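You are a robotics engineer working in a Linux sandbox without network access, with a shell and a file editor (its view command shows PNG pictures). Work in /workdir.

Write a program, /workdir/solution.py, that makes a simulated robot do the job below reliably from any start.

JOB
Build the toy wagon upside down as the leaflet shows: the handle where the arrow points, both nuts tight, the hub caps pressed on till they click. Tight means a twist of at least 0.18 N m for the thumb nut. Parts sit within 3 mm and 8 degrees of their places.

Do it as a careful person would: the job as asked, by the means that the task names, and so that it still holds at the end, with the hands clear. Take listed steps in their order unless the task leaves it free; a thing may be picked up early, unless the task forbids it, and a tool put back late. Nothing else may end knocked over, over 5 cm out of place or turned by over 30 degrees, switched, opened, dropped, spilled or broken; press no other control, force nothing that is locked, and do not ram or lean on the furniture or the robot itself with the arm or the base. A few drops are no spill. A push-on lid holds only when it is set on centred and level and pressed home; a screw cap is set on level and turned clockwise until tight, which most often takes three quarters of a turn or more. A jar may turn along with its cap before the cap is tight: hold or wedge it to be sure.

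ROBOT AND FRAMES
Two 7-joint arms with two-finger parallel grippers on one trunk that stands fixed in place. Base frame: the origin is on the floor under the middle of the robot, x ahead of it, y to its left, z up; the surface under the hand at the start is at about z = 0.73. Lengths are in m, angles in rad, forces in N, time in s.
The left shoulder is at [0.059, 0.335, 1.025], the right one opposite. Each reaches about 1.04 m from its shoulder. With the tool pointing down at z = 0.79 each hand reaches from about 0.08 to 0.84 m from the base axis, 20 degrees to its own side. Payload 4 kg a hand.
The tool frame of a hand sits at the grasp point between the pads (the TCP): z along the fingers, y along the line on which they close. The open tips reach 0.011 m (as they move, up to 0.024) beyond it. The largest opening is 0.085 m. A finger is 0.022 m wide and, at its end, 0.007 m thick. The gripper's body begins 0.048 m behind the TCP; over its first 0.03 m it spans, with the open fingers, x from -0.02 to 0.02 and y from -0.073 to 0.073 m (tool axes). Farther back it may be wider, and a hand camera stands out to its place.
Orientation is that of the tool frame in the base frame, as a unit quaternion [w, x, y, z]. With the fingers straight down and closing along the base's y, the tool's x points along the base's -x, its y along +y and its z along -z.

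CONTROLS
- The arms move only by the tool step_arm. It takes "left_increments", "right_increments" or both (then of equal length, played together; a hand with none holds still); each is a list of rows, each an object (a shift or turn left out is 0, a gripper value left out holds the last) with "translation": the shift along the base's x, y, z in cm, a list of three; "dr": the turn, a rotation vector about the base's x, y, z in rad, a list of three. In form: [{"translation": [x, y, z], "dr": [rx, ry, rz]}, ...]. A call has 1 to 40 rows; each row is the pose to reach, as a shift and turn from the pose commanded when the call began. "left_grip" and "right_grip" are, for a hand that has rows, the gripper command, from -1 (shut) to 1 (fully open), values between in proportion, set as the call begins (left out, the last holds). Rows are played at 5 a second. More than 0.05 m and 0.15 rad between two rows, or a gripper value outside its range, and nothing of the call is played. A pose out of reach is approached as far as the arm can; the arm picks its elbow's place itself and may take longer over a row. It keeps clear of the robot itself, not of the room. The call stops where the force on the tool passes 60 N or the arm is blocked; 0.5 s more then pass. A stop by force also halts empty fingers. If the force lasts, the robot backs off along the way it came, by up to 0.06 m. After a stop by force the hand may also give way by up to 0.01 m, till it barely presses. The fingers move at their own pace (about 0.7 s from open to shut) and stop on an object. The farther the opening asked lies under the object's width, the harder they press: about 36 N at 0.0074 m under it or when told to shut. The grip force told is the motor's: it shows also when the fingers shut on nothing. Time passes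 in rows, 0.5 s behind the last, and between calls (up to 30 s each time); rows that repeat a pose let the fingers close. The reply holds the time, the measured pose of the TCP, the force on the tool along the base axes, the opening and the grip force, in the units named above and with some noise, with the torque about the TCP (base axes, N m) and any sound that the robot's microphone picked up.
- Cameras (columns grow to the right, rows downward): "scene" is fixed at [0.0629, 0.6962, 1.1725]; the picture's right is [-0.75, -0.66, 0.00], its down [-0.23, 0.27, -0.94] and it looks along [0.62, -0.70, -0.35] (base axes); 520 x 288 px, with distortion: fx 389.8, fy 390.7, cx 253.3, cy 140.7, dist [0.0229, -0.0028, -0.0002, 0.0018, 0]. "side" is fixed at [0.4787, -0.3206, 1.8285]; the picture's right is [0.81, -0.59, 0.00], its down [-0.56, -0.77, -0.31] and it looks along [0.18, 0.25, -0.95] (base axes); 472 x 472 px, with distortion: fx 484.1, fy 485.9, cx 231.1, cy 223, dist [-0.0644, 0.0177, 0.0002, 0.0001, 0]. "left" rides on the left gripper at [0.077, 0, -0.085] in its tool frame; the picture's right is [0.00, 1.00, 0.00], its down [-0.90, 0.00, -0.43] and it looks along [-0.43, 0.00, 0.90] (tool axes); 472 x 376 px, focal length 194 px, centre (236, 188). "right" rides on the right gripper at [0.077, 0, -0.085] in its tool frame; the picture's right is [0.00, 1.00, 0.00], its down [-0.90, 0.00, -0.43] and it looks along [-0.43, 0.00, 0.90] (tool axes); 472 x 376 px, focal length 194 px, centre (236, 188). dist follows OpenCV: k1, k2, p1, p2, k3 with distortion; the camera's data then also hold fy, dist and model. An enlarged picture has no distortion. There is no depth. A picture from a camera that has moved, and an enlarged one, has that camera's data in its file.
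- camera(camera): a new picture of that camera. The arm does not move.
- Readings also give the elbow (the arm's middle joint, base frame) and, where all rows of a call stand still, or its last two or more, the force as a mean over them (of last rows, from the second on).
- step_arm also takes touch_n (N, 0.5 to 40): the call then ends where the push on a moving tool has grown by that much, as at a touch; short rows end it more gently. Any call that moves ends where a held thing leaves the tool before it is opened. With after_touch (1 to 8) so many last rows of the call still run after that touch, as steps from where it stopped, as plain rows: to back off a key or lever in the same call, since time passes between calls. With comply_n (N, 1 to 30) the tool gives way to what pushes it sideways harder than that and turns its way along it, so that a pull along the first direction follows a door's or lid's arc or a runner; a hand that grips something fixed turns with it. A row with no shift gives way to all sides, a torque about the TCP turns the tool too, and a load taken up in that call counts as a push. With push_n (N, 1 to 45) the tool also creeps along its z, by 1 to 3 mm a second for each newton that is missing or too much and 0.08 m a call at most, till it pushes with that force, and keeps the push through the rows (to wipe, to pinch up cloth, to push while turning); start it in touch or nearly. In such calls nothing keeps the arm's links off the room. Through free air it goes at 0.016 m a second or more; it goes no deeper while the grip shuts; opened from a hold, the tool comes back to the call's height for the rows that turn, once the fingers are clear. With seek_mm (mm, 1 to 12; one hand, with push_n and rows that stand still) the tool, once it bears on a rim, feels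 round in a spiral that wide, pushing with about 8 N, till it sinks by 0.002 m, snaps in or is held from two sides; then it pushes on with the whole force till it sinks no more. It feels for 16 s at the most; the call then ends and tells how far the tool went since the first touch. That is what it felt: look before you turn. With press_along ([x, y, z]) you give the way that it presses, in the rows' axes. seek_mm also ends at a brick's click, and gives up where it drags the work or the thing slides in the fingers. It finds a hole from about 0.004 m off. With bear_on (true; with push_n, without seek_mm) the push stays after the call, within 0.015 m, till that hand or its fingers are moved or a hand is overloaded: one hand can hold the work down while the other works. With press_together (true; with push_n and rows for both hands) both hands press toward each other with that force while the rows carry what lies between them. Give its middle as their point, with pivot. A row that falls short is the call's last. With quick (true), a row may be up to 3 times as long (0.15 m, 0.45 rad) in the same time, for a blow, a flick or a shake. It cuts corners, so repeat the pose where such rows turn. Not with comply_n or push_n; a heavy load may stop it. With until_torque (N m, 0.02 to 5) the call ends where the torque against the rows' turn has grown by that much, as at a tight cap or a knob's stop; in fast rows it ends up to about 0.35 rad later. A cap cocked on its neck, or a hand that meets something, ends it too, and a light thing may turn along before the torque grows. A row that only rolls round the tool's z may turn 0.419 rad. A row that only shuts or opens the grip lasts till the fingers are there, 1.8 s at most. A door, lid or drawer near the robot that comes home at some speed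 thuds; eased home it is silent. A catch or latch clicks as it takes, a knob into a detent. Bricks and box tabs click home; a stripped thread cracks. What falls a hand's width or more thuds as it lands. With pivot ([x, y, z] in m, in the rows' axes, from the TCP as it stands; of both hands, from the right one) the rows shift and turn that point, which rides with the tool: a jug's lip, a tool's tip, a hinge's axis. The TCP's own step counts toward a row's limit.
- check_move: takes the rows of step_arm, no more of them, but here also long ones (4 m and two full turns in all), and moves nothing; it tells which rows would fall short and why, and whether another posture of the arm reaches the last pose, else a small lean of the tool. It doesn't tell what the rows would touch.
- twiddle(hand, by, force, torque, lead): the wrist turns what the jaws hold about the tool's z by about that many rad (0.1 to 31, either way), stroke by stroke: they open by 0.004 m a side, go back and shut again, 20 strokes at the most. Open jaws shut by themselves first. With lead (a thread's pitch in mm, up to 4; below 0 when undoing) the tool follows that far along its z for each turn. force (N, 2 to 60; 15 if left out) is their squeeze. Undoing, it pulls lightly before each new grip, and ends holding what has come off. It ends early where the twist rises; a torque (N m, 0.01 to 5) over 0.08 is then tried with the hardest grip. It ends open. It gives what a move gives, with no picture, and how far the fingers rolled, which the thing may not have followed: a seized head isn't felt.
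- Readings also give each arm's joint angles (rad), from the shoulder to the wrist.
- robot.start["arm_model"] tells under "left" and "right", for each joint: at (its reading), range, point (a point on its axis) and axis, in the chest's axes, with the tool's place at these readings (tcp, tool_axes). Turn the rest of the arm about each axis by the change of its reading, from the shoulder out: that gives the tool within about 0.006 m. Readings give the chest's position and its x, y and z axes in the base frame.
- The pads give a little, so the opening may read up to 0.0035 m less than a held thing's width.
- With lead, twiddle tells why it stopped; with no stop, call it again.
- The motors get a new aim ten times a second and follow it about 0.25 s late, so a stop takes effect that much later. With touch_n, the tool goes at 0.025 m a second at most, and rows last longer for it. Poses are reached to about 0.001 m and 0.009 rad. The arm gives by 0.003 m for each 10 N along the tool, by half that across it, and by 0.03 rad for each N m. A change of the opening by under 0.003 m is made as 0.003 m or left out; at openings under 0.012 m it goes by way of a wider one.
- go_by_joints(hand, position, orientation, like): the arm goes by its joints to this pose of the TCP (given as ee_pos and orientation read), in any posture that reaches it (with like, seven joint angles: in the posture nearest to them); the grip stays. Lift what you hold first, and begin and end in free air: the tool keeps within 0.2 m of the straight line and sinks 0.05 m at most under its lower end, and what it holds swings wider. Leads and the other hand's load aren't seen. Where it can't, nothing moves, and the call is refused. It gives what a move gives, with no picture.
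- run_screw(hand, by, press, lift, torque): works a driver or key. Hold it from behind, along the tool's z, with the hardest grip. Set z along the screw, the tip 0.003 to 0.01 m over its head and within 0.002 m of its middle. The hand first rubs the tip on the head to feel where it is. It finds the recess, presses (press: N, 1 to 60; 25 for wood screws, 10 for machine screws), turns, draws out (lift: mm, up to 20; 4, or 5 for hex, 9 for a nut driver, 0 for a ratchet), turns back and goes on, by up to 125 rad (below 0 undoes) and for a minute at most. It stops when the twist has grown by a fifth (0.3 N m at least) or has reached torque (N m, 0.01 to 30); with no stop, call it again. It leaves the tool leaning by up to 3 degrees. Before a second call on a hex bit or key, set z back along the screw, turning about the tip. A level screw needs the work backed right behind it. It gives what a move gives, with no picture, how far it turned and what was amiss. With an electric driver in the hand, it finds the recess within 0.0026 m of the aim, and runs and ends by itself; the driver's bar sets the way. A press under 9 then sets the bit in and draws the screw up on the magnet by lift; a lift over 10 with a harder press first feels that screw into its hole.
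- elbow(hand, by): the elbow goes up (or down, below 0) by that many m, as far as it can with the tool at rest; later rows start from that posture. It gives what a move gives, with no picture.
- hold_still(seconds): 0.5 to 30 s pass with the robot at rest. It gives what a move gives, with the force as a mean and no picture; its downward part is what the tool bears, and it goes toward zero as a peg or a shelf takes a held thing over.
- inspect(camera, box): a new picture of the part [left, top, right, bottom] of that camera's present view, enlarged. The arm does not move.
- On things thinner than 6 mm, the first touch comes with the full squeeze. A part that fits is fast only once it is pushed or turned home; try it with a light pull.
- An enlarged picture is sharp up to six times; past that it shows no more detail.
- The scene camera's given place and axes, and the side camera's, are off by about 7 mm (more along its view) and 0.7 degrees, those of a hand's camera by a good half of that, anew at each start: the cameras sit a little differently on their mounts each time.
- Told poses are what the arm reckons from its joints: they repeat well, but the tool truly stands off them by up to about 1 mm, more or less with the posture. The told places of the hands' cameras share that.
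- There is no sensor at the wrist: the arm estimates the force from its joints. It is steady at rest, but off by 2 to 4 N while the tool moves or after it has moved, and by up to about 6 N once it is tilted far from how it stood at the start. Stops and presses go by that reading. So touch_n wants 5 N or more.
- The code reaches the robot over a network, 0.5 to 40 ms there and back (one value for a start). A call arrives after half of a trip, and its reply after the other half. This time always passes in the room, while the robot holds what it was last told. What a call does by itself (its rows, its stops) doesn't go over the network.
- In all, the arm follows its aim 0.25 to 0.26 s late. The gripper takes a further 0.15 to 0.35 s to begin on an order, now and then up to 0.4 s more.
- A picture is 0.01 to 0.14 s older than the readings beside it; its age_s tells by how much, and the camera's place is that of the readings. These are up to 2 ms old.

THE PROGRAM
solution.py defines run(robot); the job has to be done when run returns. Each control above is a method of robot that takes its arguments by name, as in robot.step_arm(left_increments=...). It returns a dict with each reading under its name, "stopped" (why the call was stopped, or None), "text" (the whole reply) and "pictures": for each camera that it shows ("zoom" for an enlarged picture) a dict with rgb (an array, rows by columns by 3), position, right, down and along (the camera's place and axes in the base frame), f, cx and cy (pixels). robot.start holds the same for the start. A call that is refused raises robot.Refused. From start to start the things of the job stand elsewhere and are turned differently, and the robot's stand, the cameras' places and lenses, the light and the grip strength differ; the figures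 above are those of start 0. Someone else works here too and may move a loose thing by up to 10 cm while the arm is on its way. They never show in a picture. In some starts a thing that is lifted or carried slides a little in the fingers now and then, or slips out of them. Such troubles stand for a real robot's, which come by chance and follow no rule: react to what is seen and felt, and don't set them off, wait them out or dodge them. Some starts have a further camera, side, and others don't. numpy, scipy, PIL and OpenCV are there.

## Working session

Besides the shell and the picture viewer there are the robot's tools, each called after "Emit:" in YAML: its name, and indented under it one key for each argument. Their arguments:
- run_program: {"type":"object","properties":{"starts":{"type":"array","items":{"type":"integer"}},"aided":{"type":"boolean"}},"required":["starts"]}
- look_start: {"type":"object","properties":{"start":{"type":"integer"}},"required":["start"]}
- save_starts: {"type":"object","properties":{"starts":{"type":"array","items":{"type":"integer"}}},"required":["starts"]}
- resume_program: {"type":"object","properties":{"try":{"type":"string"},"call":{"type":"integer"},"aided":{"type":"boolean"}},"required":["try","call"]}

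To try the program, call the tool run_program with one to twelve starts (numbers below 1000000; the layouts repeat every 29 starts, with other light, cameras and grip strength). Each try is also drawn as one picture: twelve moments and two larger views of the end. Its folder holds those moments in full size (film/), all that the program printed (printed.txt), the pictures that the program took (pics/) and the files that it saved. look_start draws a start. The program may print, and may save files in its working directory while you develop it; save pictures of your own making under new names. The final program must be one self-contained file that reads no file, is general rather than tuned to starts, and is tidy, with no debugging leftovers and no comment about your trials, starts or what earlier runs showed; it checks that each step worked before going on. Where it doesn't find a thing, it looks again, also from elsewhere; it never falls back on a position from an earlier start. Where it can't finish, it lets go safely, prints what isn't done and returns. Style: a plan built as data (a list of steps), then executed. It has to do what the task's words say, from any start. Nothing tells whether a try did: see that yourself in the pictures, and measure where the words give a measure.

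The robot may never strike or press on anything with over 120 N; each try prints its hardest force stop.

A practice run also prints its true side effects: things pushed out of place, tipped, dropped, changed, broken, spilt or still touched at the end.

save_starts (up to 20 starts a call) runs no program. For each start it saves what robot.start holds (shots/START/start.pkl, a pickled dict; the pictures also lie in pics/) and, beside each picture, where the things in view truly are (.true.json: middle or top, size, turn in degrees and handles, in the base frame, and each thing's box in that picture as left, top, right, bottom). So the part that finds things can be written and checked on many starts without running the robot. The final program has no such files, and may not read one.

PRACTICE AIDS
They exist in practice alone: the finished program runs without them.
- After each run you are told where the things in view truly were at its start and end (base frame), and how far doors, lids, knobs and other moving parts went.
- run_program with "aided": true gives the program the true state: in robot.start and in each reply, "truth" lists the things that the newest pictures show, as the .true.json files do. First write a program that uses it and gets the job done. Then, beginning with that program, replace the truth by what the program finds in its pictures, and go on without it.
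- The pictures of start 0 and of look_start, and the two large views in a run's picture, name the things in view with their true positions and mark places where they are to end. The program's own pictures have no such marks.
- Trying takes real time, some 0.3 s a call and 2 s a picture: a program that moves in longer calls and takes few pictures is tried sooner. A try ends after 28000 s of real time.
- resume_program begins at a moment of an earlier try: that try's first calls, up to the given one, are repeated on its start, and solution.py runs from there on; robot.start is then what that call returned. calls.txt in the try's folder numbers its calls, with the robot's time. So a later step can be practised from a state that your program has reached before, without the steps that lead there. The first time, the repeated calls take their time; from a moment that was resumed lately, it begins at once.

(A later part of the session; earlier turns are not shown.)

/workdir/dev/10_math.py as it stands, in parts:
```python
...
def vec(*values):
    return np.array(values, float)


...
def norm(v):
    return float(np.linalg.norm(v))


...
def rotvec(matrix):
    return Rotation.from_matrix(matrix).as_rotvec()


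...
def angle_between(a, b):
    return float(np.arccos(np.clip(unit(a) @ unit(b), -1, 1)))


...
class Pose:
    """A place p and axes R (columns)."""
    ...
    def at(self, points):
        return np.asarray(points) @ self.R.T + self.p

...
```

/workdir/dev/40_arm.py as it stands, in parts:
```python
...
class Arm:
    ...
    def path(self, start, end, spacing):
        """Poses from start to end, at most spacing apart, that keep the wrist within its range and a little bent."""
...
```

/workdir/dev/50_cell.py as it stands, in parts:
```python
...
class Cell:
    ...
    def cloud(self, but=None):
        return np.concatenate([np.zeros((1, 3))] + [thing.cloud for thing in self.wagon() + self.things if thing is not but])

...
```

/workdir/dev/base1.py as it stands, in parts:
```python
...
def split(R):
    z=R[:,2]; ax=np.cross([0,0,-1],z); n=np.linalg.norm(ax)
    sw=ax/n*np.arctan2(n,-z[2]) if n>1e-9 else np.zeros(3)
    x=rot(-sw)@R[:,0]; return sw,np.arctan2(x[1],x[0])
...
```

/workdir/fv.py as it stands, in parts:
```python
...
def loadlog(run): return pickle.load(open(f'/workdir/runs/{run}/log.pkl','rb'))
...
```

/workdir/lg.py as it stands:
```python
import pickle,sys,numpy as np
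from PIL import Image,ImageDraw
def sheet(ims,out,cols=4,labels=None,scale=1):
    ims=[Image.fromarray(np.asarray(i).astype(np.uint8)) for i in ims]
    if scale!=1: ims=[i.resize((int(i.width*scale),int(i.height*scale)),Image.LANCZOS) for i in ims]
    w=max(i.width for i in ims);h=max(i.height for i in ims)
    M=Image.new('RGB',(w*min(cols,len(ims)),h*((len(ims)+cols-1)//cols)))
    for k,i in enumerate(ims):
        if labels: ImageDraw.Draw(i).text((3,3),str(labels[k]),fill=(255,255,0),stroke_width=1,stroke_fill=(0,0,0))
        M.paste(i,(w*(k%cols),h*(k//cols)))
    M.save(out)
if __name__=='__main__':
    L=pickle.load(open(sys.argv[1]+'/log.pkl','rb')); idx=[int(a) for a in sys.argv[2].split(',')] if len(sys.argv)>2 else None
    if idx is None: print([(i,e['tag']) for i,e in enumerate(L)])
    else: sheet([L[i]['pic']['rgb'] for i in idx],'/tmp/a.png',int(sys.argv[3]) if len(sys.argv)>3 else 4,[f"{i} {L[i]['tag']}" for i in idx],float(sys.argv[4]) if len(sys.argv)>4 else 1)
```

```bash
cd /workdir && cat dev/20_vision.py dev/70_planner.py
```

```text
# ---------------------------------------------------------------- pictures and edge fitting

CHANNELS = {
    'light': vec(0.4, 0.35, 0.25),
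    'green': vec(-0.6, 1.0, -0.4),
    'warm': vec(0.8, 0.2, -1.0),
    'red': vec(1.0, -1.0, 0.0),
}
GLARE = 0.5  # pixels by which bright areas may spread into dark ones


class View:
    """A picture, with the pose of its camera corrected by the camera's mount error."""

    def __init__(self, picture, mount=np.zeros(6), gain=np.ones(3)):
        self.rgb = picture['rgb'].astype(np.float32) * gain.astype(np.float32)
        self.f = picture['f']
        self.centre = vec(picture['cx'], picture['cy']) - 0.5
        self.size = vec(*self.rgb.shape[1::-1])
        axes = np.stack([picture['right'], picture['down'], picture['along']], axis=1)
        self.told = Pose(picture['position'], Rotation.from_matrix(axes).as_matrix())
        self.camera = self.told.nudged(mount)
        self.screens = []
        self.channels = {}

    def project(self, points, camera=None):
        q = (camera or self.camera).local(points)
        return q[..., :2] / np.maximum(q[..., 2:], 1e-3) * self.f + self.centre

    def on_level(self, pixels, height):
        q = (np.asarray(pixels, float) - self.centre) / self.f
        rays = np.concatenate([q, np.ones_like(q[..., :1])], axis=-1) @ self.camera.R.T
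        return self.camera.p + rays * (height - self.camera.p[2]) / np.minimum(rays[..., 2:], -1e-3)

    def scale(self, point):
        """Pixels per metre at a point."""
        return self.f / max(self.camera.local(point)[2], 0.02)

    def shows(self, points):
        """Which points lie in the picture and are not behind one of its screens (boxes)."""
        pixels = self.project(points)
        seen = np.all((pixels > 3) & (pixels < self.size - 4), axis=-1)
        seen &= self.camera.local(points)[..., 2] > 0.02
        for box in self.screens:
            seen &= ~box.hides(self.camera.p, points)
        return seen

    def covered(self, boxes):
        """A mask of the pixels that some boxes fill."""
        mask = np.zeros(self.rgb.shape[:2], np.uint8)
        for box in boxes:
            cv2.fillConvexPoly(mask, cv2.convexHull(np.clip(self.project(box.corners()), -9999, 9999).astype(np.int32)), 1)
        return mask > 0

    def sample(self, channel, pixels):
        if channel not in self.channels:
            plane = self.rgb @ CHANNELS[channel].astype(np.float32)
            self.channels[channel] = cv2.GaussianBlur(plane, (0, 0), 0.8)
        return map_coordinates(self.channels[channel], [pixels[..., 1], pixels[..., 0]], order=1, mode='nearest')

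    def contrast(self, edge, pixels, fall):
        """How well the picture agrees with an edge; fall gives the drop in values sampled across it."""
        if edge.channel:
            return edge.sign * fall(self.sample(edge.channel, pixels))
        return np.linalg.norm([fall(self.sample(channel, pixels)) for channel in ('light', 'green', 'warm')], axis=0)


class Box:
    """A solid block, given by a pose and its lower and upper bounds along that pose's axes."""

    def __init__(self, low, high, pose=Pose()):
        self.low, self.high, self.pose = np.minimum(low, high), np.maximum(low, high), pose

    def moved(self, pose):
        return Box(self.low, self.high, pose * self.pose)

    def grown(self, margin):
        return Box(self.low - margin, self.high + margin, self.pose)

    def corners(self):
        return self.pose.at(list(product(*zip(self.low, self.high))))

    def distance(self, points):
        """Distance of points from the block, below zero inside it."""
        q = self.pose.local(points)
        d = np.maximum(self.low - q, q - self.high)
        return np.linalg.norm(np.maximum(d, 0), axis=-1) + np.minimum(d.max(axis=-1), 0)

    def surface(self, spacing):
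        ticks = [np.linspace(a, b, int((b - a) / spacing) + 2) for a, b in zip(self.low, self.high)]
        grid = np.stack(np.meshgrid(*ticks), axis=-1).reshape(-1, 3)
        return self.pose.at(grid[np.any((grid == self.low) | (grid == self.high), axis=1)])

    def hides(self, eye, points):
        start = self.pose.local(eye)
        way = self.pose.local(points) - start
        way = np.where(np.abs(way) < 1e-9, 1e-9, way)
        a, b = (self.low - start) / way, (self.high - start) / way
        return np.maximum(np.minimum(a, b).max(axis=-1), 0) < np.minimum(np.maximum(a, b).min(axis=-1), 1)


# Points on an edge, its direction and its outward direction there, which of them face the camera,
# the colour channel that falls (sign 1) or rises (-1) outward (None for any), and how ragged it is.
Edge = namedtuple('Edge', 'points along out facing channel sign ragged', defaults=(0.0,))
Match = namedtuple('Match', 'points pixels normals found glare slack')


class Fit(namedtuple('Fit', 'pose support count')):
    """A fitted pose, the share of its visible edge points that agree with the pictures, and their number."""
    merit = property(lambda self: self.count * (2 * self.support - 1))


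def line(a, b, out, channel, sign=1, facing=True, count=14):
    a, b = np.asarray(a, float), np.asarray(b, float)
    points = a + np.outer(np.linspace(0.1, 0.9, count), b - a)
    same = np.ones((count, 1))
    return Edge(points, same * unit(b - a), same * out, np.full(count, facing), channel, sign)


def circle(radius, height, channel, sign=1, facing=True, count=48):
    """A circle round the z axis."""
    angles = np.arange(count) * 2 * np.pi / count
    out = np.stack([np.cos(angles), np.sin(angles), 0 * angles], axis=1)
    points = out * radius + height * Z
    return Edge(points, np.cross(Z, out), out, np.full(count, facing), channel, sign)


def block_outline(low, high, eye, channel, spacing=5 * MM, glancing=0.0):
    """The edges of a block that make its outline as seen from eye. Those of a face that is seen at less
    than a glancing angle are left out, as it may show black."""
    edges = []
    for k in range(3):
        i, j = (k + 1) % 3, (k + 2) % 3
        for si, sj in product((-1, 1), repeat=2):
            a = np.array(low, float)
            a[i], a[j] = (high if si > 0 else low)[i], (high if sj > 0 else low)[j]
            b = a.copy()
            b[k] = high[k]
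            back, front = sorted((si * (eye[i] - a[i]), sj * (eye[j] - a[j])))
            out = si * np.eye(3)[i] + sj * np.eye(3)[j]
            count = int(np.clip((high[k] - low[k]) / spacing, 8, 26))
            edges.append(line(a, b, out, channel, facing=back <= 0 < front - glancing * norm(eye - a), count=count))
    return edges


def lathe_outline(profile, eye, channel, sign=1):
    """The outline of a turned, convex shape as seen from eye; profile lists the radius and height of its rims."""
    radii, heights = np.transpose(profile)
    edges = []
    for radius, height in profile:
        rim = circle(radius, height, channel, sign)
        normal = unit(np.cross(rim.along, rim.points - eye))
        normal *= np.sign(np.sum(normal * (rim.points - heights.mean() * Z), axis=1, keepdims=True))
        extent = np.max(np.outer(np.hypot(*normal.T[:2]), radii) + np.outer(normal[:, 2], heights), axis=1)
        edges.append(rim._replace(out=normal, facing=np.sum(normal * rim.points, axis=1) > extent - 0.02 * MM))
    radius, apart = radii.max(), norm(eye[:2])
    low, high = heights[radii == radius]
    for side in (-1, 1):
        out = level(bearing(eye) + side * np.arccos(min(radius / max(apart, 1e-9), 1)))
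        edges.append(line(out * radius + low * Z, out * radius + high * Z, out, channel, sign,
                          apart > 3 * radius, count=8))
    return edges


def ragged(edges, by):
    return [edge._replace(ragged=edge.ragged + by) for edge in edges]


def placed(edges, pose):
    return [e._replace(points=pose.at(e.points), along=e.along @ pose.R.T, out=e.out @ pose.R.T) for e in edges]


def edge_pixels(view, pose, edge):
    """An edge's points in the picture, with their outward normals and whether they show."""
    points = pose.at(edge.points)
    pixels = view.project(points)
    along = view.project(pose.at(edge.points + 1e-4 * edge.along)) - pixels
    out = view.project(pose.at(edge.points + 1e-4 * edge.out)) - pixels
    normals = unit(along[:, ::-1] * (1, -1))
    normals *= np.sign(np.sum(normals * out, axis=1, keepdims=True))
    seen = edge.facing & (np.linalg.norm(along, axis=1) > 0.2e-4 * view.scale(pose.p))
    return pixels, normals, seen & view.shows(points) if seen.any() else seen


def match_edges(view, shape, pose, reach):
    """Searches across each edge of a shape, up to reach pixels, for the step in the picture."""
    parts = []
    for edge in shape(pose.local(view.camera.p)):
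        slack = edge.ragged * view.scale(pose.p)
        steps = np.arange(-reach - slack - 2, reach + slack + 2.01, 0.5)
        pixels, normals, seen = edge_pixels(view, pose, edge)
        pixels, normals = pixels[seen], normals[seen]
        fall = view.contrast(edge, pixels[:, None] + steps[:, None] * normals[:, None],
                             lambda values: -2 * gaussian_filter1d(values, 1.5, axis=1, order=1, mode='nearest'))
        before, here, after = fall[:, 2:-4], fall[:, 3:-3], fall[:, 4:-2]
        peaks = np.where((here >= before) & (here > after), here, 0)
        best = np.argmax(peaks * np.exp(-0.7 * (steps[3:-3] / (reach + slack)) ** 2), axis=1)
        a, b, c = (v[np.arange(len(best)), best] for v in (before, here, after))
        offset = steps[3:-3][best] + 0.25 * np.clip((a - c) / np.minimum(a - 2 * b + c, -1e-9), -1, 1)
        found = peaks[np.arange(len(best)), best] > 2.5
        glare = np.full(len(best), edge.sign if edge.channel == 'light' else 0)
        parts.append((edge.points[seen], pixels + offset[:, None] * normals, normals, found, glare, np.full(len(best), slack)))
    return Match(*(np.concatenate(column) for column in zip(*parts)))


def misfit(view, match, pose, glare, camera=None):
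    """How many pixels each matched point lies off its edge, if bright areas spread by glare pixels;
    on a ragged edge a pixel counts for less."""
    apart = view.project(pose.at(match.points), camera) - match.pixels
    return (np.sum(apart * match.normals, axis=1) + glare * match.glare) / (1 + match.slack / 1.3)


def slide_to_edges(view, shape, poses, reach):
    """Slides a shape across the picture from each of some poses; returns the pose where its edges agree best."""
    scale = view.scale(poses[0].p)
    ticks = np.linspace(-reach * scale, reach * scale, 2 * int(min(reach * scale / 1.5, 14)) + 3)
    shifts = np.stack(np.meshgrid(ticks, ticks), axis=-1).reshape(-1, 1, 2)
    gap = max(1.5, ticks[1] - ticks[0])
    best = (-np.inf, poses[0])
    for pose in poses:
        score = np.zeros(len(shifts))
        for edge in shape(pose.local(view.camera.p)):
            pixels, normals, seen = edge_pixels(view, pose, edge)
            at, across = pixels[seen][::2] + shifts, gap * normals[seen][::2]
            fall = view.contrast(edge, np.stack([at - across, at + across]), lambda values: values[0] - values[1])
            score += np.tanh(fall / 30).sum(axis=1)
        k = np.argmax(score)
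        if score[k] > best[0]:
            best = (score[k], pose.shifted(view.camera.R[:, :2] @ shifts[k, 0] / scale))
    return best[1]


def fit_shape(views, shape, prior, spread, reach=4 * MM):
    """The pose in which a shape's edges lie on the pictures' edges; spread holds how far prior may be off
    along and about its own axes."""
    spread = np.append(spread, GLARE)
    first = slide_to_edges(views[0], shape, [prior], reach) if reach else prior
    twist = np.concatenate([prior.local(first.p), rotvec(prior.R.T @ first.R), [0]])
    for pixels in (9, 5, 3, 2):
        matches = [match_edges(view, shape, prior.nudged(twist), pixels) for view in views]
        found = np.concatenate([match.found for match in matches])
        if found.sum() < 8:
            return Fit(prior, 0.0, len(found))

        def errors(twist):
            pose = prior.nudged(twist)
            return np.concatenate([misfit(view, match, pose, twist[6]) for view, match in zip(views, matches)])

        for _ in range(4):
            error = errors(twist)
            slope = np.stack([(errors(twist + 1e-6 * e) - error) / 1e-6 for e in np.eye(7)], axis=1)
            weight = 0.5 * found / (1 + (error / (0.25 * pixels)) ** 2)
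            twist = twist - np.linalg.solve(slope.T @ (weight[:, None] * slope) + np.diag(spread ** -2),
                                            slope.T @ (weight * error) + twist / spread ** 2)
    return Fit(prior.nudged(twist), float(np.mean(found & (np.abs(errors(twist)) < 1.3))), len(found))



# ---------------------------------------------------------------- choosing grasps

# The tool's pose in a part's frame, the part's width there, how little that hold is liked, whether the part
# can be fitted in it or only carried, and how far the fingers then sink to bear on what the part lies on.
Hold = namedtuple('Hold', 'tool width cost fits sink')
# An arm takes a thing (posed as it is to be held) in a hold and brings it to a target pose.
Transfer = namedtuple('Transfer', 'score arm thing pose hold target')


def pinch(spot, lean, width, cost=0.0, heading=0.0, deeper=0.0, fits=True, sink=0.0):
    """A hold that puts the lowest end of the fingers at a spot (mm)."""
    R = tool_axes(heading, lean)
    toe = vec(-PAD * np.clip(lean / 0.5, -1, 1), 0, tip_depth(width * MM) - deeper * MM)
    sunk = (PAD - abs(toe[0])) * abs(np.sin(lean))
    return Hold(Pose(vec(*spot) * MM + sunk * Z - R @ toe, R), width * MM, cost, fits, sink * MM)


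def nip(height, lean, width, beyond, cost=0.0, fits=False):
    """A hold at any lean, with the finger tips so far beyond a height on a round part's axis (mm)."""
    R = tool_axes(0, lean)
    return Hold(Pose(height * MM * Z - (tip_depth(width * MM) - beyond * MM) * R[:, 2], R), width * MM, cost, fits, 0)


BOLT_HOLDS = [pinch((0, 0, 50), lean, 6, 0.3 * lean, k * np.pi / 6) for lean in (0.0, 0.4, 0.75) for k in range(12)]
HOLDS = {
    BEAM: [pinch((x, 0, 7), lean, 24, abs(lean - 0.74) + abs(x) / 60)
           for lean in (0.74, 0.45, 0.95, 0.0) for x in (0, -22, 22)],
    HANDLE: [pinch((42, 0, 1.2), lean, 24, abs(lean - 0.4)) for lean in (0.4, 0.65, 0.0)]
            + [pinch((x, 0, 1.2), lean, 24, 0.2, heading, fits=False)
               for x in (80, 110) for lean in (0.0, 0.74) for heading in (0, np.pi)]
            + [pinch((150, y * side, 1), lean, 11.5, 0.5, side * np.pi / 2, fits=False) for side in (1, -1)
               for lean, y in ((0.15, -29), (0.3, -31.5), (0.45, -33), (0.6, -30.5), (0.75, -26.5),
                               (0.3, 23), (0.5, 22), (0.75, 25))],
    WASHER: [pinch((0, 0, -2.4), lean, 22.6, abs(lean - 0.6)) for lean in (0.6, 0.74, 0.45, 0.9, 0.25)]
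            + [pinch((0, 0, 1.4), lean, 22.6, 2 + lean, sink=2.4) for lean in (0.0, 0.45, 0.6, 0.74)],
    NUT: [pinch((0, 0, 4.5), 0.0, 27.6)] + [pinch((0, 0, 2), lean, 27.6, fits=False) for lean in (0.5, 0.8)],
    WHEEL: [pinch((0, 0, -11), -np.pi / 2, 58, deeper=10), pinch((0, 0, -7.5), 0.78, 58, 0.6, deeper=1)],
    CAP: [pinch((0, 0, 2), 0.78, 22), pinch((0, 0, 2), 0.5, 22, 0.3), pinch((0, 0, 1.5), 0.0, 22, fits=False),
          nip(10, np.pi / 2, 22, 8, fits=True), nip(8, -np.pi / 2, 22, 8),      # for a cap on its side
          nip(8, -2.2, 22, 1), nip(8, 2.6, 22, 1)],                             # and for one on its crown
}
CLEAR = 6 * MM        # how far each finger stands off a part before it is gripped
LEAD_IN = 13 * MM     # how far before its bolt or axle a part is lined up


def twins(kind, pose, flips=True):
    """All poses in which a part of this kind looks the same."""
    count = 36 if kind.drum is not None else 2 if kind is BEAM else 1
    sides = [pose] + [pose.nudged(vec(0, 0, 0, np.pi, 0, 0))] * (flips and kind is WHEEL)
    return [side.nudged(vec(0, 0, 0, 0, 0, 2 * np.pi * k / count)) for side in sides for k in range(count)]


def best_pose(arm, hold, poses, cloud, ways):
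    """Of some poses of a part, the one that suits the arm best, with its score; the hand must also
    have room with the part shifted by each of ways."""
    rated = []
    for pose in poses:
        tool = pose * hold.tool
        ease = arm.ease(tool)
        if ease > 0:
            across = max(0, -arm.side * tool.p[1] - 0.06)
            rated.append((ease - abs(tool.y[2]) - 0.1 * abs(arm.wrist_joints(tool)[2]) - 4 * across, pose, tool))
    best = (-np.inf, None)
    for score, pose, tool in sorted(rated, key=lambda entry: -entry[0]):
        if score + 1 <= best[0]:
            break
        tools = [tool.shifted(way) for way in ways]
        gap = min([clearance(t, hold.width + 2 * CLEAR, cloud) for t in tools] + [clearance(tool, hold.width, cloud)])
        if gap > 1.2 * MM and all(arm.ease(t) > 0 for t in tools):
            best = max(best, (score + min(gap / (8 * MM), 1), pose), key=lambda entry: entry[0])
    return best


UPWARD = [h * Z for h in (0.0, 0.02, 0.045)]


def takes(cell, thing, arm, hold, cloud=None):
    """The best way for an arm to take a thing in a hold: its score, and the thing's pose for it."""
    return best_pose(arm, hold, twins(thing.kind, thing.pose), cell.cloud(thing) if cloud is None else cloud, UPWARD)


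def fittings(cell, step):
    """The ways in which a step's part can be brought to its place: score, arm, hold and the part's pose."""
    slot = cell.bed * step.slot
    poses = twins(step.kind, slot.shifted(step.drop * slot.z), flips=False)
    ways = [t * (step.travel + LEAD_IN - step.drop) * slot.z for t in (0, 0.5, 1)]
    found = []
    for arm, hold in product(cell.arms, HOLDS[step.kind]):
        if hold.fits and step.side in (None, arm.name):
            score, pose = best_pose(arm, hold, poses, cell.cloud(), ways)
            if pose is not None:
                found.append((score - hold.cost, arm, hold, pose.shifted(-step.drop * slot.z)))
    return found


def direct_transfer(cell, thing, ways):
    """The best transfer of a thing by one of these ways, or None."""
    transfers = []
    for score, arm, hold, target in ways:
        taking, pose = takes(cell, thing, arm, hold)
        if pose is not None:
            transfers.append(Transfer(score + taking - 10 * norm(thing.middle - target.p), arm, thing, pose, hold, target))
    return max(transfers, key=lambda transfer: transfer.score, default=None)


def resting_poses(kind, spot):
    """How a part can be set down with its middle over a spot."""
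    yaws = np.arange(12) * np.pi / 6
    on_side = [kind.resting(spot, np.pi / 2, yaw) for yaw in yaws if kind is CAP]
    return [kind.resting(spot, 0, yaw) for yaw in (yaws if kind.drum is None else [0])] + on_side


SPOTS = [vec(x, side * y) for x in np.arange(0.53, 0.8, 0.03) for y in np.arange(0.14, 0.48, 0.03) for side in (1, -1)]


def staging_transfer(cell, thing, next_holds, keep_out):
    """A transfer that sets a thing down on a free spot nearby, where it can be taken in one of next_holds."""
    cloud = cell.cloud(thing)
    grasps = [(arm, hold, *takes(cell, thing, arm, hold, cloud)) for arm, hold in product(cell.arms, HOLDS[thing.kind])]
    grasps = sorted([grasp for grasp in grasps if grasp[3] is not None], key=lambda g: g[1].cost - g[2])[:4]
    spots = sorted(SPOTS, key=lambda spot: norm(spot - thing.middle[:2])) if grasps else []
    for (room, least), spot in product(((35 * MM, 1.7), (20 * MM, 1.3), (12 * MM, 0.3)), spots):
        for rest in resting_poses(thing.kind, spot):
            there = Thing(thing.kind, rest)
            if there.cloud[:, 0].min() < TABLE_EDGE + 0.02 or gap_to(there, cloud, room) < room or intrudes(there, keep_out):
                continue
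            for arm, hold, _, pose in grasps:
                score, target = best_pose(arm, hold, twins(thing.kind, rest), cloud, UPWARD)
                if score > least and any(takes(cell, there, *then, cloud)[0] > least for then in next_holds):
                    return Transfer(score, arm, thing, pose, hold, target)
    return None


def intrudes(thing, boxes):
    return any(box.distance(thing.cloud).min() < 0 for box in boxes)
```

```bash
cd /workdir && python fv.py 026_start102 18,19,22,25 2 1.6 && python - <<'E'
exec(open('/workdir/fv.py').read().split("if __name__")[0])
F=loadlog('026_start102')['fits']
for i in (16,17,18,19,20,21,22,23,24,25,26):
    f=F[i]; P=Pose(*f['pose'])
    t=[t for t in f['truth'] if t['name']=='axle beam']
    t=min(t,key=lambda t:norm(vec(*t['centre'])-P.p)) if t else None
    print(i,f['who'],f['shape'],round(f['support'],2),P.p*1000,np.degrees(angle_between(P.z,Z)).round(1), t and (t['centre'],t['yaw'],t['tilt']))
E
```

```text
16 pick beam_edges 0.95 [ 574.58 -291.6   730.18] 0.0 ([0.575, -0.292, 0.747], -85.0, 0)
17 line_up bed_edges 1.0 [597.37 -15.99 729.93] 0.0 ([0.498, -0.015, 0.844], -91.0, 0)
18 check_load beam_edges 0.83 [527.11 -15.57 826.92] 0.1 ([0.527, -0.015, 0.844], -91.0, 0)
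19 check_load beam_edges 0.94 [527.22 -17.54 831.09] 6.4 ([0.527, -0.015, 0.844], -91.0, 0)
20 line_up bed_edges 1.0 [597.32 -14.52 729.91] 0.0 ([0.498, -0.014, 0.841], -91.0, 6)
21 check_load beam_edges 0.93 [527.05 -13.8  826.75] 0.5 ([0.527, -0.013, 0.84], -91.0, 6)
22 check_load beam_edges 0.94 [526.93 -14.58 828.43] 2.6 ([0.527, -0.013, 0.84], -91.0, 6)
23 line_up bed_edges 1.0 [597.31 -14.75 729.89] 0.0 ([0.498, -0.014, 0.841], -91.0, 6)
24 check_load beam_edges 0.94 [527.51 -13.25 827.05] 0.1 ([0.527, -0.013, 0.84], -91.0, 6)
25 check_load beam_edges 0.96 [527.44 -13.69 827.98] 1.2 ([0.527, -0.013, 0.84], -91.0, 6)
26 pick beam_edges 1.0 [ 574.8  -290.47  730.29] 0.0 ([0.575, -0.29, 0.747], -85.0, 0)
```

View /tmp/a.png

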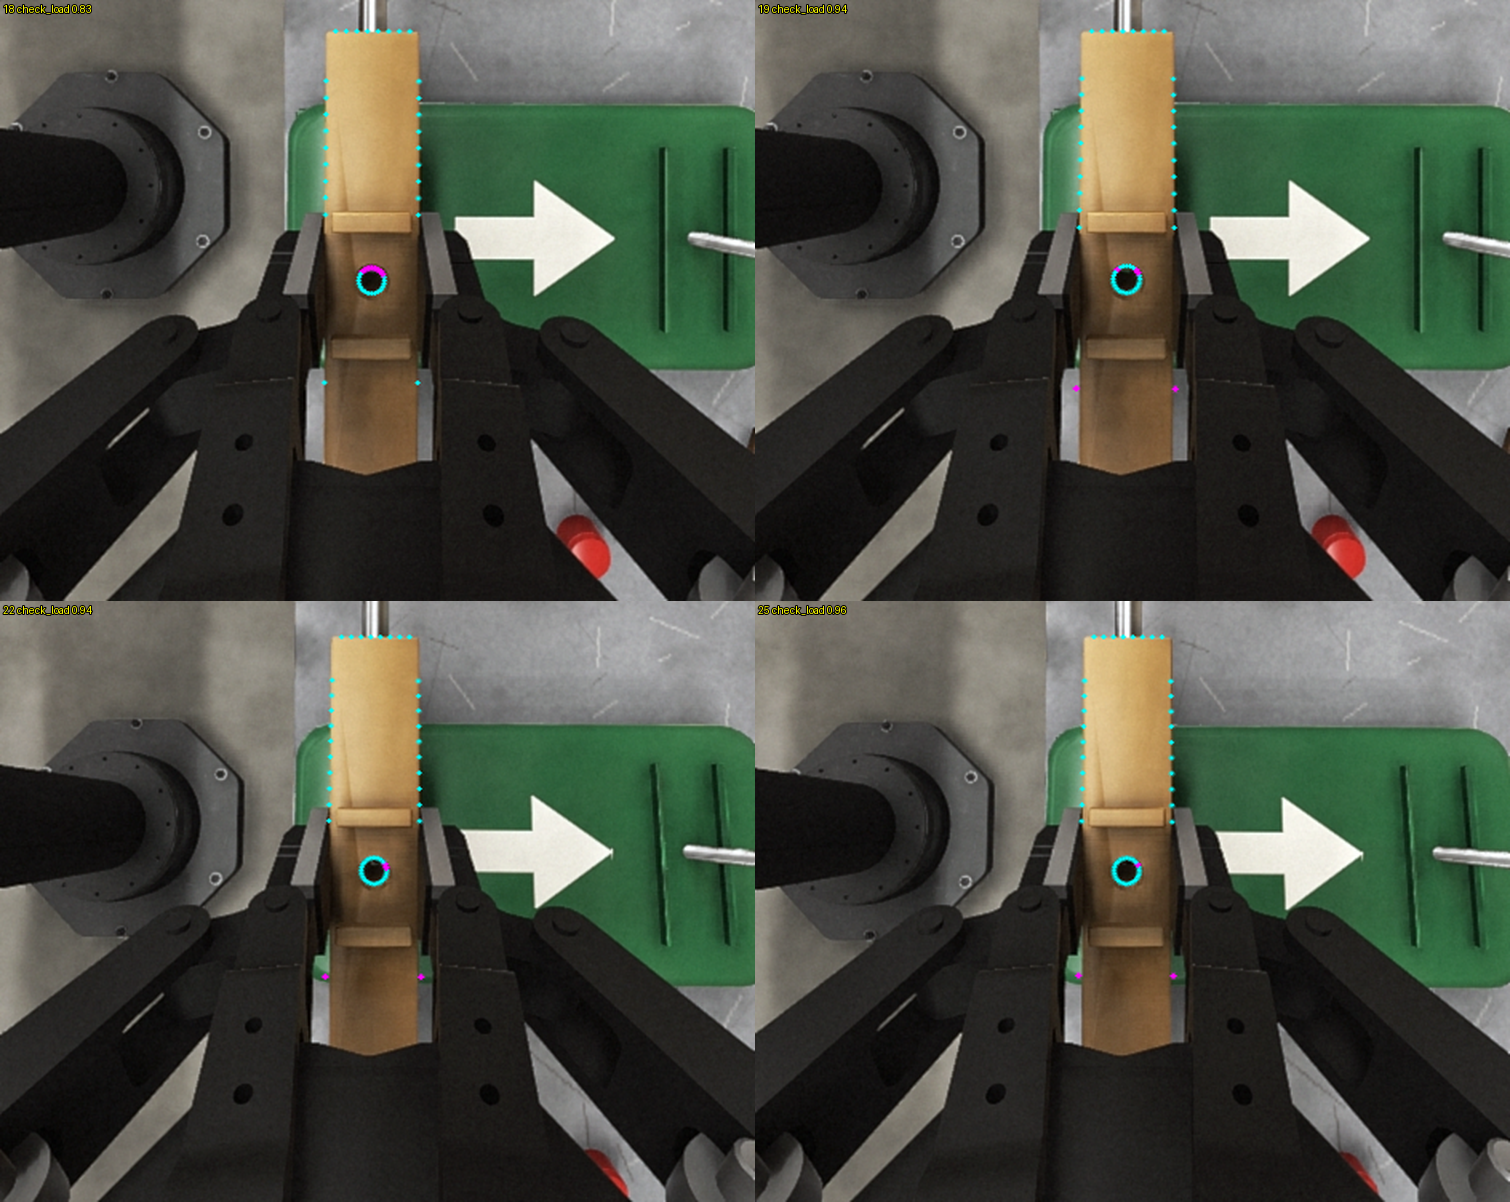

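```bash
cd /workdir && cat > sl.py <<'E'
exec(open('/workdir/fv.py').read().split("if __name__")[0])
import os
rows=[]
for d in sorted(glob.glob('runs/0[12]*')):
    if not os.path.exists(d+'/log.pkl'): continue
    try: F=loadlog(d[5:])['fits']
    except Exception: continue
    for i in range(len(F)-1):
        a,b=F[i],F[i+1]
        if a['who']=='check_load' and b['who']=='check_load' and a['call']==b['call']:
            k=globals()[a['shape'][:-6].upper()]
            T=[t for t in (a.get('truth') or []) if t['name'].endswith(k.name)]
            P0,Pa,Pb=Pose(*a['prior']),Pose(*a['pose']),Pose(*b['pose'])
            mid=(k.cloud.min(0)+k.cloud.max(0))/2
            t=min(T,key=lambda t:norm(vec(*t['centre'])-Pa.at(mid))) if T else None
            rows.append((d[5:],i,k.name,a['support'],b['support'],np.degrees(norm(rotvec(Pb.R@P0.R.T))),1000*norm(Pb.at(mid)-P0.at(mid)),
              t and (1000*(vec(*t['centre'])-P0.at(mid))).round(1), t and (1000*(vec(*t['centre'])-Pb.at(mid))).round(1), t and t['tilt'], np.degrees(angle_between(P0.z,Z)), np.degrees(angle_between(Pb.z,Z))))
pickle.dump(rows,open('/tmp/sl.pkl','wb'))
print(len(rows))
for r in rows:
    tilt=r[9] is not None and abs(min(r[9],180-r[9])-min(r[10],180-r[10]))>2
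    if r[4]>r[3]+.1 or tilt or (r[7] is not None and norm(r[7])>2.5): print(r[0],r[1],r[2],'%.2f %.2f rot %.1f shift %.1f'%r[3:7],'true-prior',r[7],'true-slid',r[8],'tilt true',r[9],'prior %.1f slid %.1f'%r[10:], 'CHOSEN'*(r[4]>r[3]+.1))
E
time python sl.py
```

```text
243
022_start33 18 beam 0.79 0.92 rot 1.7 shift 0.9 true-prior [-0.3  0.5  0.2] true-slid [-0.3  0.6 -0.7] tilt true 0 prior 0.2 slid 1.8 CHOSEN
022_start33 33 washer 0.80 0.82 rot 8.9 shift 4.8 true-prior [ 0.3 -0.1 -1. ] true-slid [-0.   0.4  3.8] tilt true 4 prior 0.1 slid 8.9 
022_start37 13 beam 0.85 0.82 rot 1.0 shift 2.5 true-prior [-0.8  0.3 -4.5] true-slid [-0.9 -0.5 -2.1] tilt true 1 prior 0.2 slid 0.9 
022_start37 30 handle 0.82 0.93 rot 3.5 shift 1.6 true-prior [-0.5 -0.  -1.7] true-slid [-0.3 -0.2 -0.1] tilt true 4 prior 0.2 slid 3.6 CHOSEN
022_start48 33 washer 0.96 1.00 rot 1.3 shift 2.9 true-prior [-0.5 -1.8 -2.5] true-slid [-0.2 -0.6  0.2] tilt true 6 prior 0.1 slid 1.3 
026_start102 18 beam 0.83 0.94 rot 6.4 shift 4.0 true-prior [-0.5  0.1 -0.5] true-slid [-0.1  0.6 -4.5] tilt true 0 prior 0.1 slid 6.4 CHOSEN
026_start102 21 beam 0.93 0.94 rot 2.2 shift 1.6 true-prior [ 0.1  0.7 -4.3] true-slid [-0.1  0.8 -5.9] tilt true 6 prior 0.4 slid 2.6 
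026_start102 24 beam 0.94 0.96 rot 1.3 shift 1.0 true-prior [-0.4  0.6 -4.5] true-slid [-0.5  0.3 -5.5] tilt true 6 prior 0.1 slid 1.2 
026_start72 40 washer 0.90 1.00 rot 5.6 shift 0.3 true-prior [-0.8  0.6 -0.1] true-slid [-0.9  0.5  0.1] tilt true 0 prior 0.3 slid 5.3 CHOSEN
026_start74 17 beam 0.82 0.94 rot 0.9 shift 2.1 true-prior [ 0.4 -0.3 -0.2] true-slid [ 0.5 -1.4 -2. ] tilt true 0 prior 0.1 slid 0.9 CHOSEN
026_start74 79 cap 0.74 0.88 rot 3.1 shift 0.7 true-prior [ 0.2 -0.4 -0.1] true-slid [-0.1 -0.1  0.4] tilt true 90 prior 90.0 slid 86.9 CHOSEN
026_start75 33 washer 0.80 1.00 rot 1.3 shift 5.1 true-prior [-0.3  1.4 -0.9] true-slid [0.  0.2 4. ] tilt true 0 prior 0.1 slid 1.3 CHOSEN
026_start77 32 washer 0.88 0.86 rot 9.8 shift 1.0 true-prior [-0.5 -0.8 -0.1] true-slid [-0.5 -1.   0.9] tilt true 21 prior 0.1 slid 9.8 
real	0m2.516s
user	0m1.539s
sys	0m0.660s
```

```bash
cd /workdir && grep -l "left the tool" runs/*/out.txt | while read f; do grep -n -B6 "left the tool" $f | grep -E "pick (left|right)|left the tool|travel|pick " | cut -c1-170 | sed "s|^|$(echo $f | cut -d/ -f2) |"; echo; done; ls runs | wc -l; grep -c "slipped out" runs/*/out.txt | grep -v ":0"
```

```text
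008_start0 100-  #92 142s pick 2 l [580.2 282.4 762.5] F [-1.   1.5 -1.8] Tz -0.06 w 35.9/0   
008_start0 101-  #93 143s pick 2 l [579.3 281.8 762.6] F [-1.5  1.  -1.1] Tz -0.01 w 35.9/0   
008_start0 102-  #94 144s pick 2 l [579.9 281.6 761.6] F [-1.9  1.6 -0.5] Tz 0.08 w 35.9/0   
008_start0 103-  #95 146s pick 6 l [579.9 281.5 761.6] F [-1.8  1.5 -0.5] Tz 0.09 w 23.9/36 {'left_grip': np.float64(-1.0)}  
008_start0 104-  #96 148s pick 4 l [579.7 281.5 782.2] F [-2.8  2.2 -2.6] Tz -0.02 w 23.9/36   
008_start0 106:  #97 150s travel 6 l [579.6 282.1 871.9] F [-2.3  1.4 -1.1] Tz 0.03 w 0.0/29  stopped in row 6 (left hand): the held thing left the tool; the commanded pose is now t
008_start0 107:TROUBLE line_up the left arm was stopped: stopped in row 6 (left hand): the held thing left the tool; the commanded pose is now the measured one
008_start0 127-  File "solution.py", line 679, in travel
008_start0 132:<run_path>.Trouble: the left arm was stopped: stopped in row 6 (left hand): the held thing left the tool; the commanded pose is now the measured one

012_start16 50-pick right washer [ 837. -123.  738.] [0.79, 0.74, -0.0] -> [528.3 -16.1 800. ] [1.92, 0.74, -0.0] score -0.05 [#156 cpu 2 real 163]
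012_start16 51-  #157 245s pick 6 r [ 549.6 -299.6 1040.5] F [-2.2  1.1 -2.2]  sw 0.1 q 0.1 0.7 -0.2 w 34.5/0 {'right_grip': np.float64(-0.19)}  
012_start16 52-  #158 248s travel 12 r [ 831.1 -128.6  807.7] F [ 0.6  1.7 -1.9]  sw 0.7 q 0.3 0.4 0.6 w 34.5/0   
012_start16 53-  fit7 pick washer_edges sup 0.65 n 37 at [ 837.2 -122.8  738.1] d [0.2 0.2 0.1] dr [ 0.  0. -0.]
012_start16 54-  #160 251s pick 13 r [ 831.4 -128.6  767.2] F [-1.   0.3  0.9]  sw 0.7 q 0.4 0.4 0.6 w 34.5/0 {'touch_n': np.float64(8.0)}  
012_start16 55-  #161 252s pick 2 r [ 831.2 -129.4  764. ] F [-0.4  1.8  0.6]  sw 0.7 q 0.4 0.4 0.6 w 34.5/0 {'touch_n': np.float64(8.0)}  
012_start16 56:  #162 254s pick 6 r [ 832.  -129.2  766.9] F [ 0.  -0.4  1.6]  sw 0.7 q 0.4 0.3 0.6 w 0.0/30 {'right_grip': np.float64(-1.0)} stopped in row 3 (right hand): the held 

021_start1 10:  #10 25s experiment 6 r [ 814.6 -263.3  767.7] F [-1.  -2.3  2.9]  sw 0.1 q 0.2 0.8 -0.2 w 0.0/27 {'right_grip': np.float64(-1.0)} row 3 (right hand): the held thing 

021_start30 11:  #11 26s experiment 3 r [ 813.1 -264.2  781.5] F [-0.1  1.5  1.7]  sw 0.2 q 0.2 0.9 -0.2 w 0.0/32  row 3 (right hand): the held thing left the tool; the commanded pos
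021_start30 21:<run_path>.Trouble: the right arm was stopped in row 3 (right hand): the held thing left the tool; the commanded pose is now the measured one

022_start34 383-  #320 444s pick 6 r [ 549.6 -300.2 1039.2] F [-0.2  0.5 -0.2]  sw 0.1 q 0.2 0.7 -0.3 w 38.7/0 {'right_grip': np.float64(-0.07)}   
022_start34 384-  #321 447s travel 10 r [ 790.8 -342.2  802.5] F [-0.4 -0.2  0.4]  sw 0.6 q 0.4 0.6 0.4 w 38.7/0    
022_start34 385-  fit55 pick nut_edges sup 0.94 n 96 at [ 792.1 -341.4  730.1] d [ 0.1 -0.4  0.1] dr [-0.  0. -0.]
022_start34 386-  #323 450s pick 13 r [ 790.5 -341.7  763.1] F [ 0.5 -0.9  0. ]  sw 0.6 q 0.5 0.5 0.4 w 38.7/0    
022_start34 387-  #324 451s pick 3 r [ 790.4 -342.8  758.3] F [ 0.2 -0.9  0.6]  sw 0.6 q 0.5 0.5 0.4 w 38.7/0    
022_start34 388-  #325 453s pick 6 r [ 790.6 -342.5  758.8] F [ 0.1 -0.1 -0.1]  sw 0.6 q 0.5 0.5 0.4 w 26.9/37 {'right_grip': np.float64(-1.0)}   
022_start34 389:  #326 454s pick 4 r [ 790.3 -342.8  778.6] F [ 1.   0.2 -2.2]  sw 0.6 q 0.4 0.6 0.4 w 0.0/30  row 4 (right hand): the held thing left the tool; the commanded pose is

024_start63 328-  fit38 pick washer_edges sup 0.97 n 74 at [ 918.4 -217.8  743.9] d [ 4.1 -1.   0.8] dr [-2.2 -0.2  0.2]
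024_start63 332-TROUBLE pick the fingers did not close on the washer
024_start63 334:  #360 497s recover 3 r [ 913.  -217.   798.3] F [-0.4 -1.3  0.3]  sw 0.5 q 0.5 0.7 0.3 w 0.0/23  row 3 (right hand): the held thing left the tool; the commanded pose

024_start68 229-  fit34 pick washer_edges sup 0.93 n 72 at [ 864.1 -226.1  737.5] d [ 3.4  0.8 -5.6] dr [-0.1 -0.5  0.1]
024_start68 233-TROUBLE pick the fingers did not close on the washer
024_start68 235:  #249 366s recover 3 r [ 862.8 -225.4  795.3] F [-0.2 -0.3 -0.8]  sw 0.5 q 0.4 0.8 0.3 w 0.0/28  row 3 (right hand): the held thing left the tool; the commanded pose

026_start102 143-  #159 229s pick 4 r [ 575.  -292.6  784.7] F [ 0.4  1.6 -4.9]  sw 0.5 q 0.0 0.8 1.8 w 24.1/35    
026_start102 145-  #160 230s travel 5 r [ 575.4 -292.6  854.5] F [ 0.6  0.1 -4. ]  sw 0.5 q 0.0 1.0 1.7 w 24.1/35    
026_start102 146:  #161 232s travel 9 r [ 551.  -151.5  857.4] F [-0.2 -1.4 -1.2]  sw 0.4 q -0.0 0.8 1.4 w 0.0/28  row 5 (right hand): the held thing left the tool; the commanded pose

026_start87 249-  fit40 pick nut_edges sup 0.92 n 96 at [ 567.  -391.5  731. ] d [-0.5  1.7  1.3] dr [ 4.8  1.7 -0.1]
026_start87 253-  #265 574s pick 4 r [ 567.4 -390.   779.7] F [-1.4 -0.4 -1.2]  sw -0.0 q 0.0 0.7 0.6 w 27.9/30    
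026_start87 255:  #266 576s travel 4 r [ 567.1 -390.3  813.6] F [0.2 0.5 1. ]  sw -0.0 q 0.0 0.8 0.6 w 0.0/17  row 3 (right hand): the held thing left the tool; the commanded pose is

66
runs/022_start34/out.txt:1
runs/026_start102/out.txt:1
runs/026_start87/out.txt:1
```

```bash
cd /workdir && grep -n "exam" runs/026_start72/out.txt | tail -16 | cut -c1-200; grep -n -E "TROUBLE|ODD|TILTED|MISSING" runs/026_start77/out.txt runs/026_start94/out.txt runs/026_start76/out.txt runs/026_start87/out.txt | cut -c1-260 | head -40
```

```text
558:  exam12 rear right cap on=True sup 1.00 n 65 off [-0.2  0.4 -0.8] [-0.2 -0.6  0. ]
601:  exam13 front left cap on=True sup 1.00 n 64 off [-0.4 -0.7  0.2] [ 0.1 -0.5 -0. ]
644:  exam14 front right cap on=True sup 1.00 n 66 off [ 0.2 -1.  -0.5] [ 0.6 -0.5 -0. ]
645:  exam15 rear beam on=True sup 0.90 n 80 off [ 0.3 -0.3  9.6] [ 0.4 -0.5 -0.6]
646:  exam16 front beam on=True sup 0.94 n 63 off [ 0.1 -0.4 -0.1] [-0.2 -0.3  0.8]
647:  exam17 front handle on=True sup 0.85 n 232 off [-0.8  0.6  1.1] [ 0.1  0.1 -0.9]
648:  exam18 rear nut on=True sup 0.97 n 192 off [ 0.2 -0.   0.2] [-0.1  0.1 -0. ]
649:  exam19 front nut on=True sup 0.98 n 192 off [-0.1 -0.   1.3] [-0.2 -0.  -0. ]
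650:  exam20 rear left wheel on=True sup 0.97 n 116 off [-0.2  1.1  0.5] [-0.6  0.1  0. ]
651:  exam21 rear right wheel on=True sup 0.96 n 118 off [-0.5  0.3 -1.2] [-0.5  0.1  0. ]
652:  exam22 front left wheel on=True sup 0.94 n 109 off [-0.4 -0.8  0.2] [ 0.6  0.1 -0. ]
653:  exam23 front right wheel on=True sup 0.96 n 108 off [-0.1 -0.8 -0.7] [ 0.7 -0.   0. ]
654:  exam24 rear left cap on=True sup 1.00 n 65 off [-0.3  1.1  0.6] [-0.4 -0.5  0. ]
655:  exam25 rear right cap on=True sup 1.00 n 65 off [-0.2  0.4 -0.9] [-0.2 -0.7  0. ]
656:  exam26 front left cap on=True sup 1.00 n 64 off [-0.4 -0.6  0. ] [ 0.1 -0.6 -0. ]
657:  exam27 front right cap on=True sup 1.00 n 66 off [ 0.2 -1.  -0.5] [ 0.6 -0.5 -0. ]
runs/026_start77/out.txt:178:TROUBLE pick the washer lies otherwise than it seemed
runs/026_start77/out.txt:183:  ov20 x1 ids 2 bed [597.6 -19. ] 3.6 bias [0.3 0.  0.1]  ODD washer [ 827.8 -210.3  742.5] err 1 tilt 21/0 TILTED washer [ 827.8 -210.3  742.5] 21
runs/026_start77/out.txt:211:  ov22 x1 ids 4 bed [597.5 -18.8] 3.6 bias [ 0.4 -0.2  0.1] MISSING {'stand': 1}
runs/026_start77/out.txt:238:  ov24 x1 ids 4 bed [597.4 -19. ] 3.6 bias [0.3 0.  0.1] MISSING {'stand': 1}
runs/026_start77/out.txt:333:  ov30 x1 ids 3 bed [600.  -19.3] 3.5 bias [ 0.3 -0.1  0.1] MISSING {'stand': 1}
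runs/026_start94/out.txt:46:  ov6 x1 ids 24 bed [643.3  33.2] -25.2 bias [0.1 0.5 0. ]  ODD washer [ 805.1 -156.8  740.2] err 1 tilt 21/0 TILTED washer [ 805.1 -156.8  740.2] 21
runs/026_start76/out.txt:4:  ov0 x1 ids 2 bed [709.5  17.4] 10.3 bias [ 3.  -1.9  0.2]  ODD bed [709.5  17.4 770. ] err 4 tilt 0/0 leaflet [940.  60.] 0.08
runs/026_start76/out.txt:21:  ov2 x1 ids 2 bed [709.4  19.9] 10.2 bias [2.9 0.6 0.1]  ODD bed [709.4  19.9 770. ] err 4 tilt 0/0
runs/026_start76/out.txt:316:TROUBLE pick the fingers did not close on the nut
runs/026_start87/out.txt:25:  ov4 x1 ids 2 bed [709.9  26. ] -8.1 bias [2.4 4.9 0.1]  ODD bed [709.9  26.  770. ] err 5 tilt 0/0
runs/026_start87/out.txt:256:TROUBLE line_up the nut slipped out of the fingers
```

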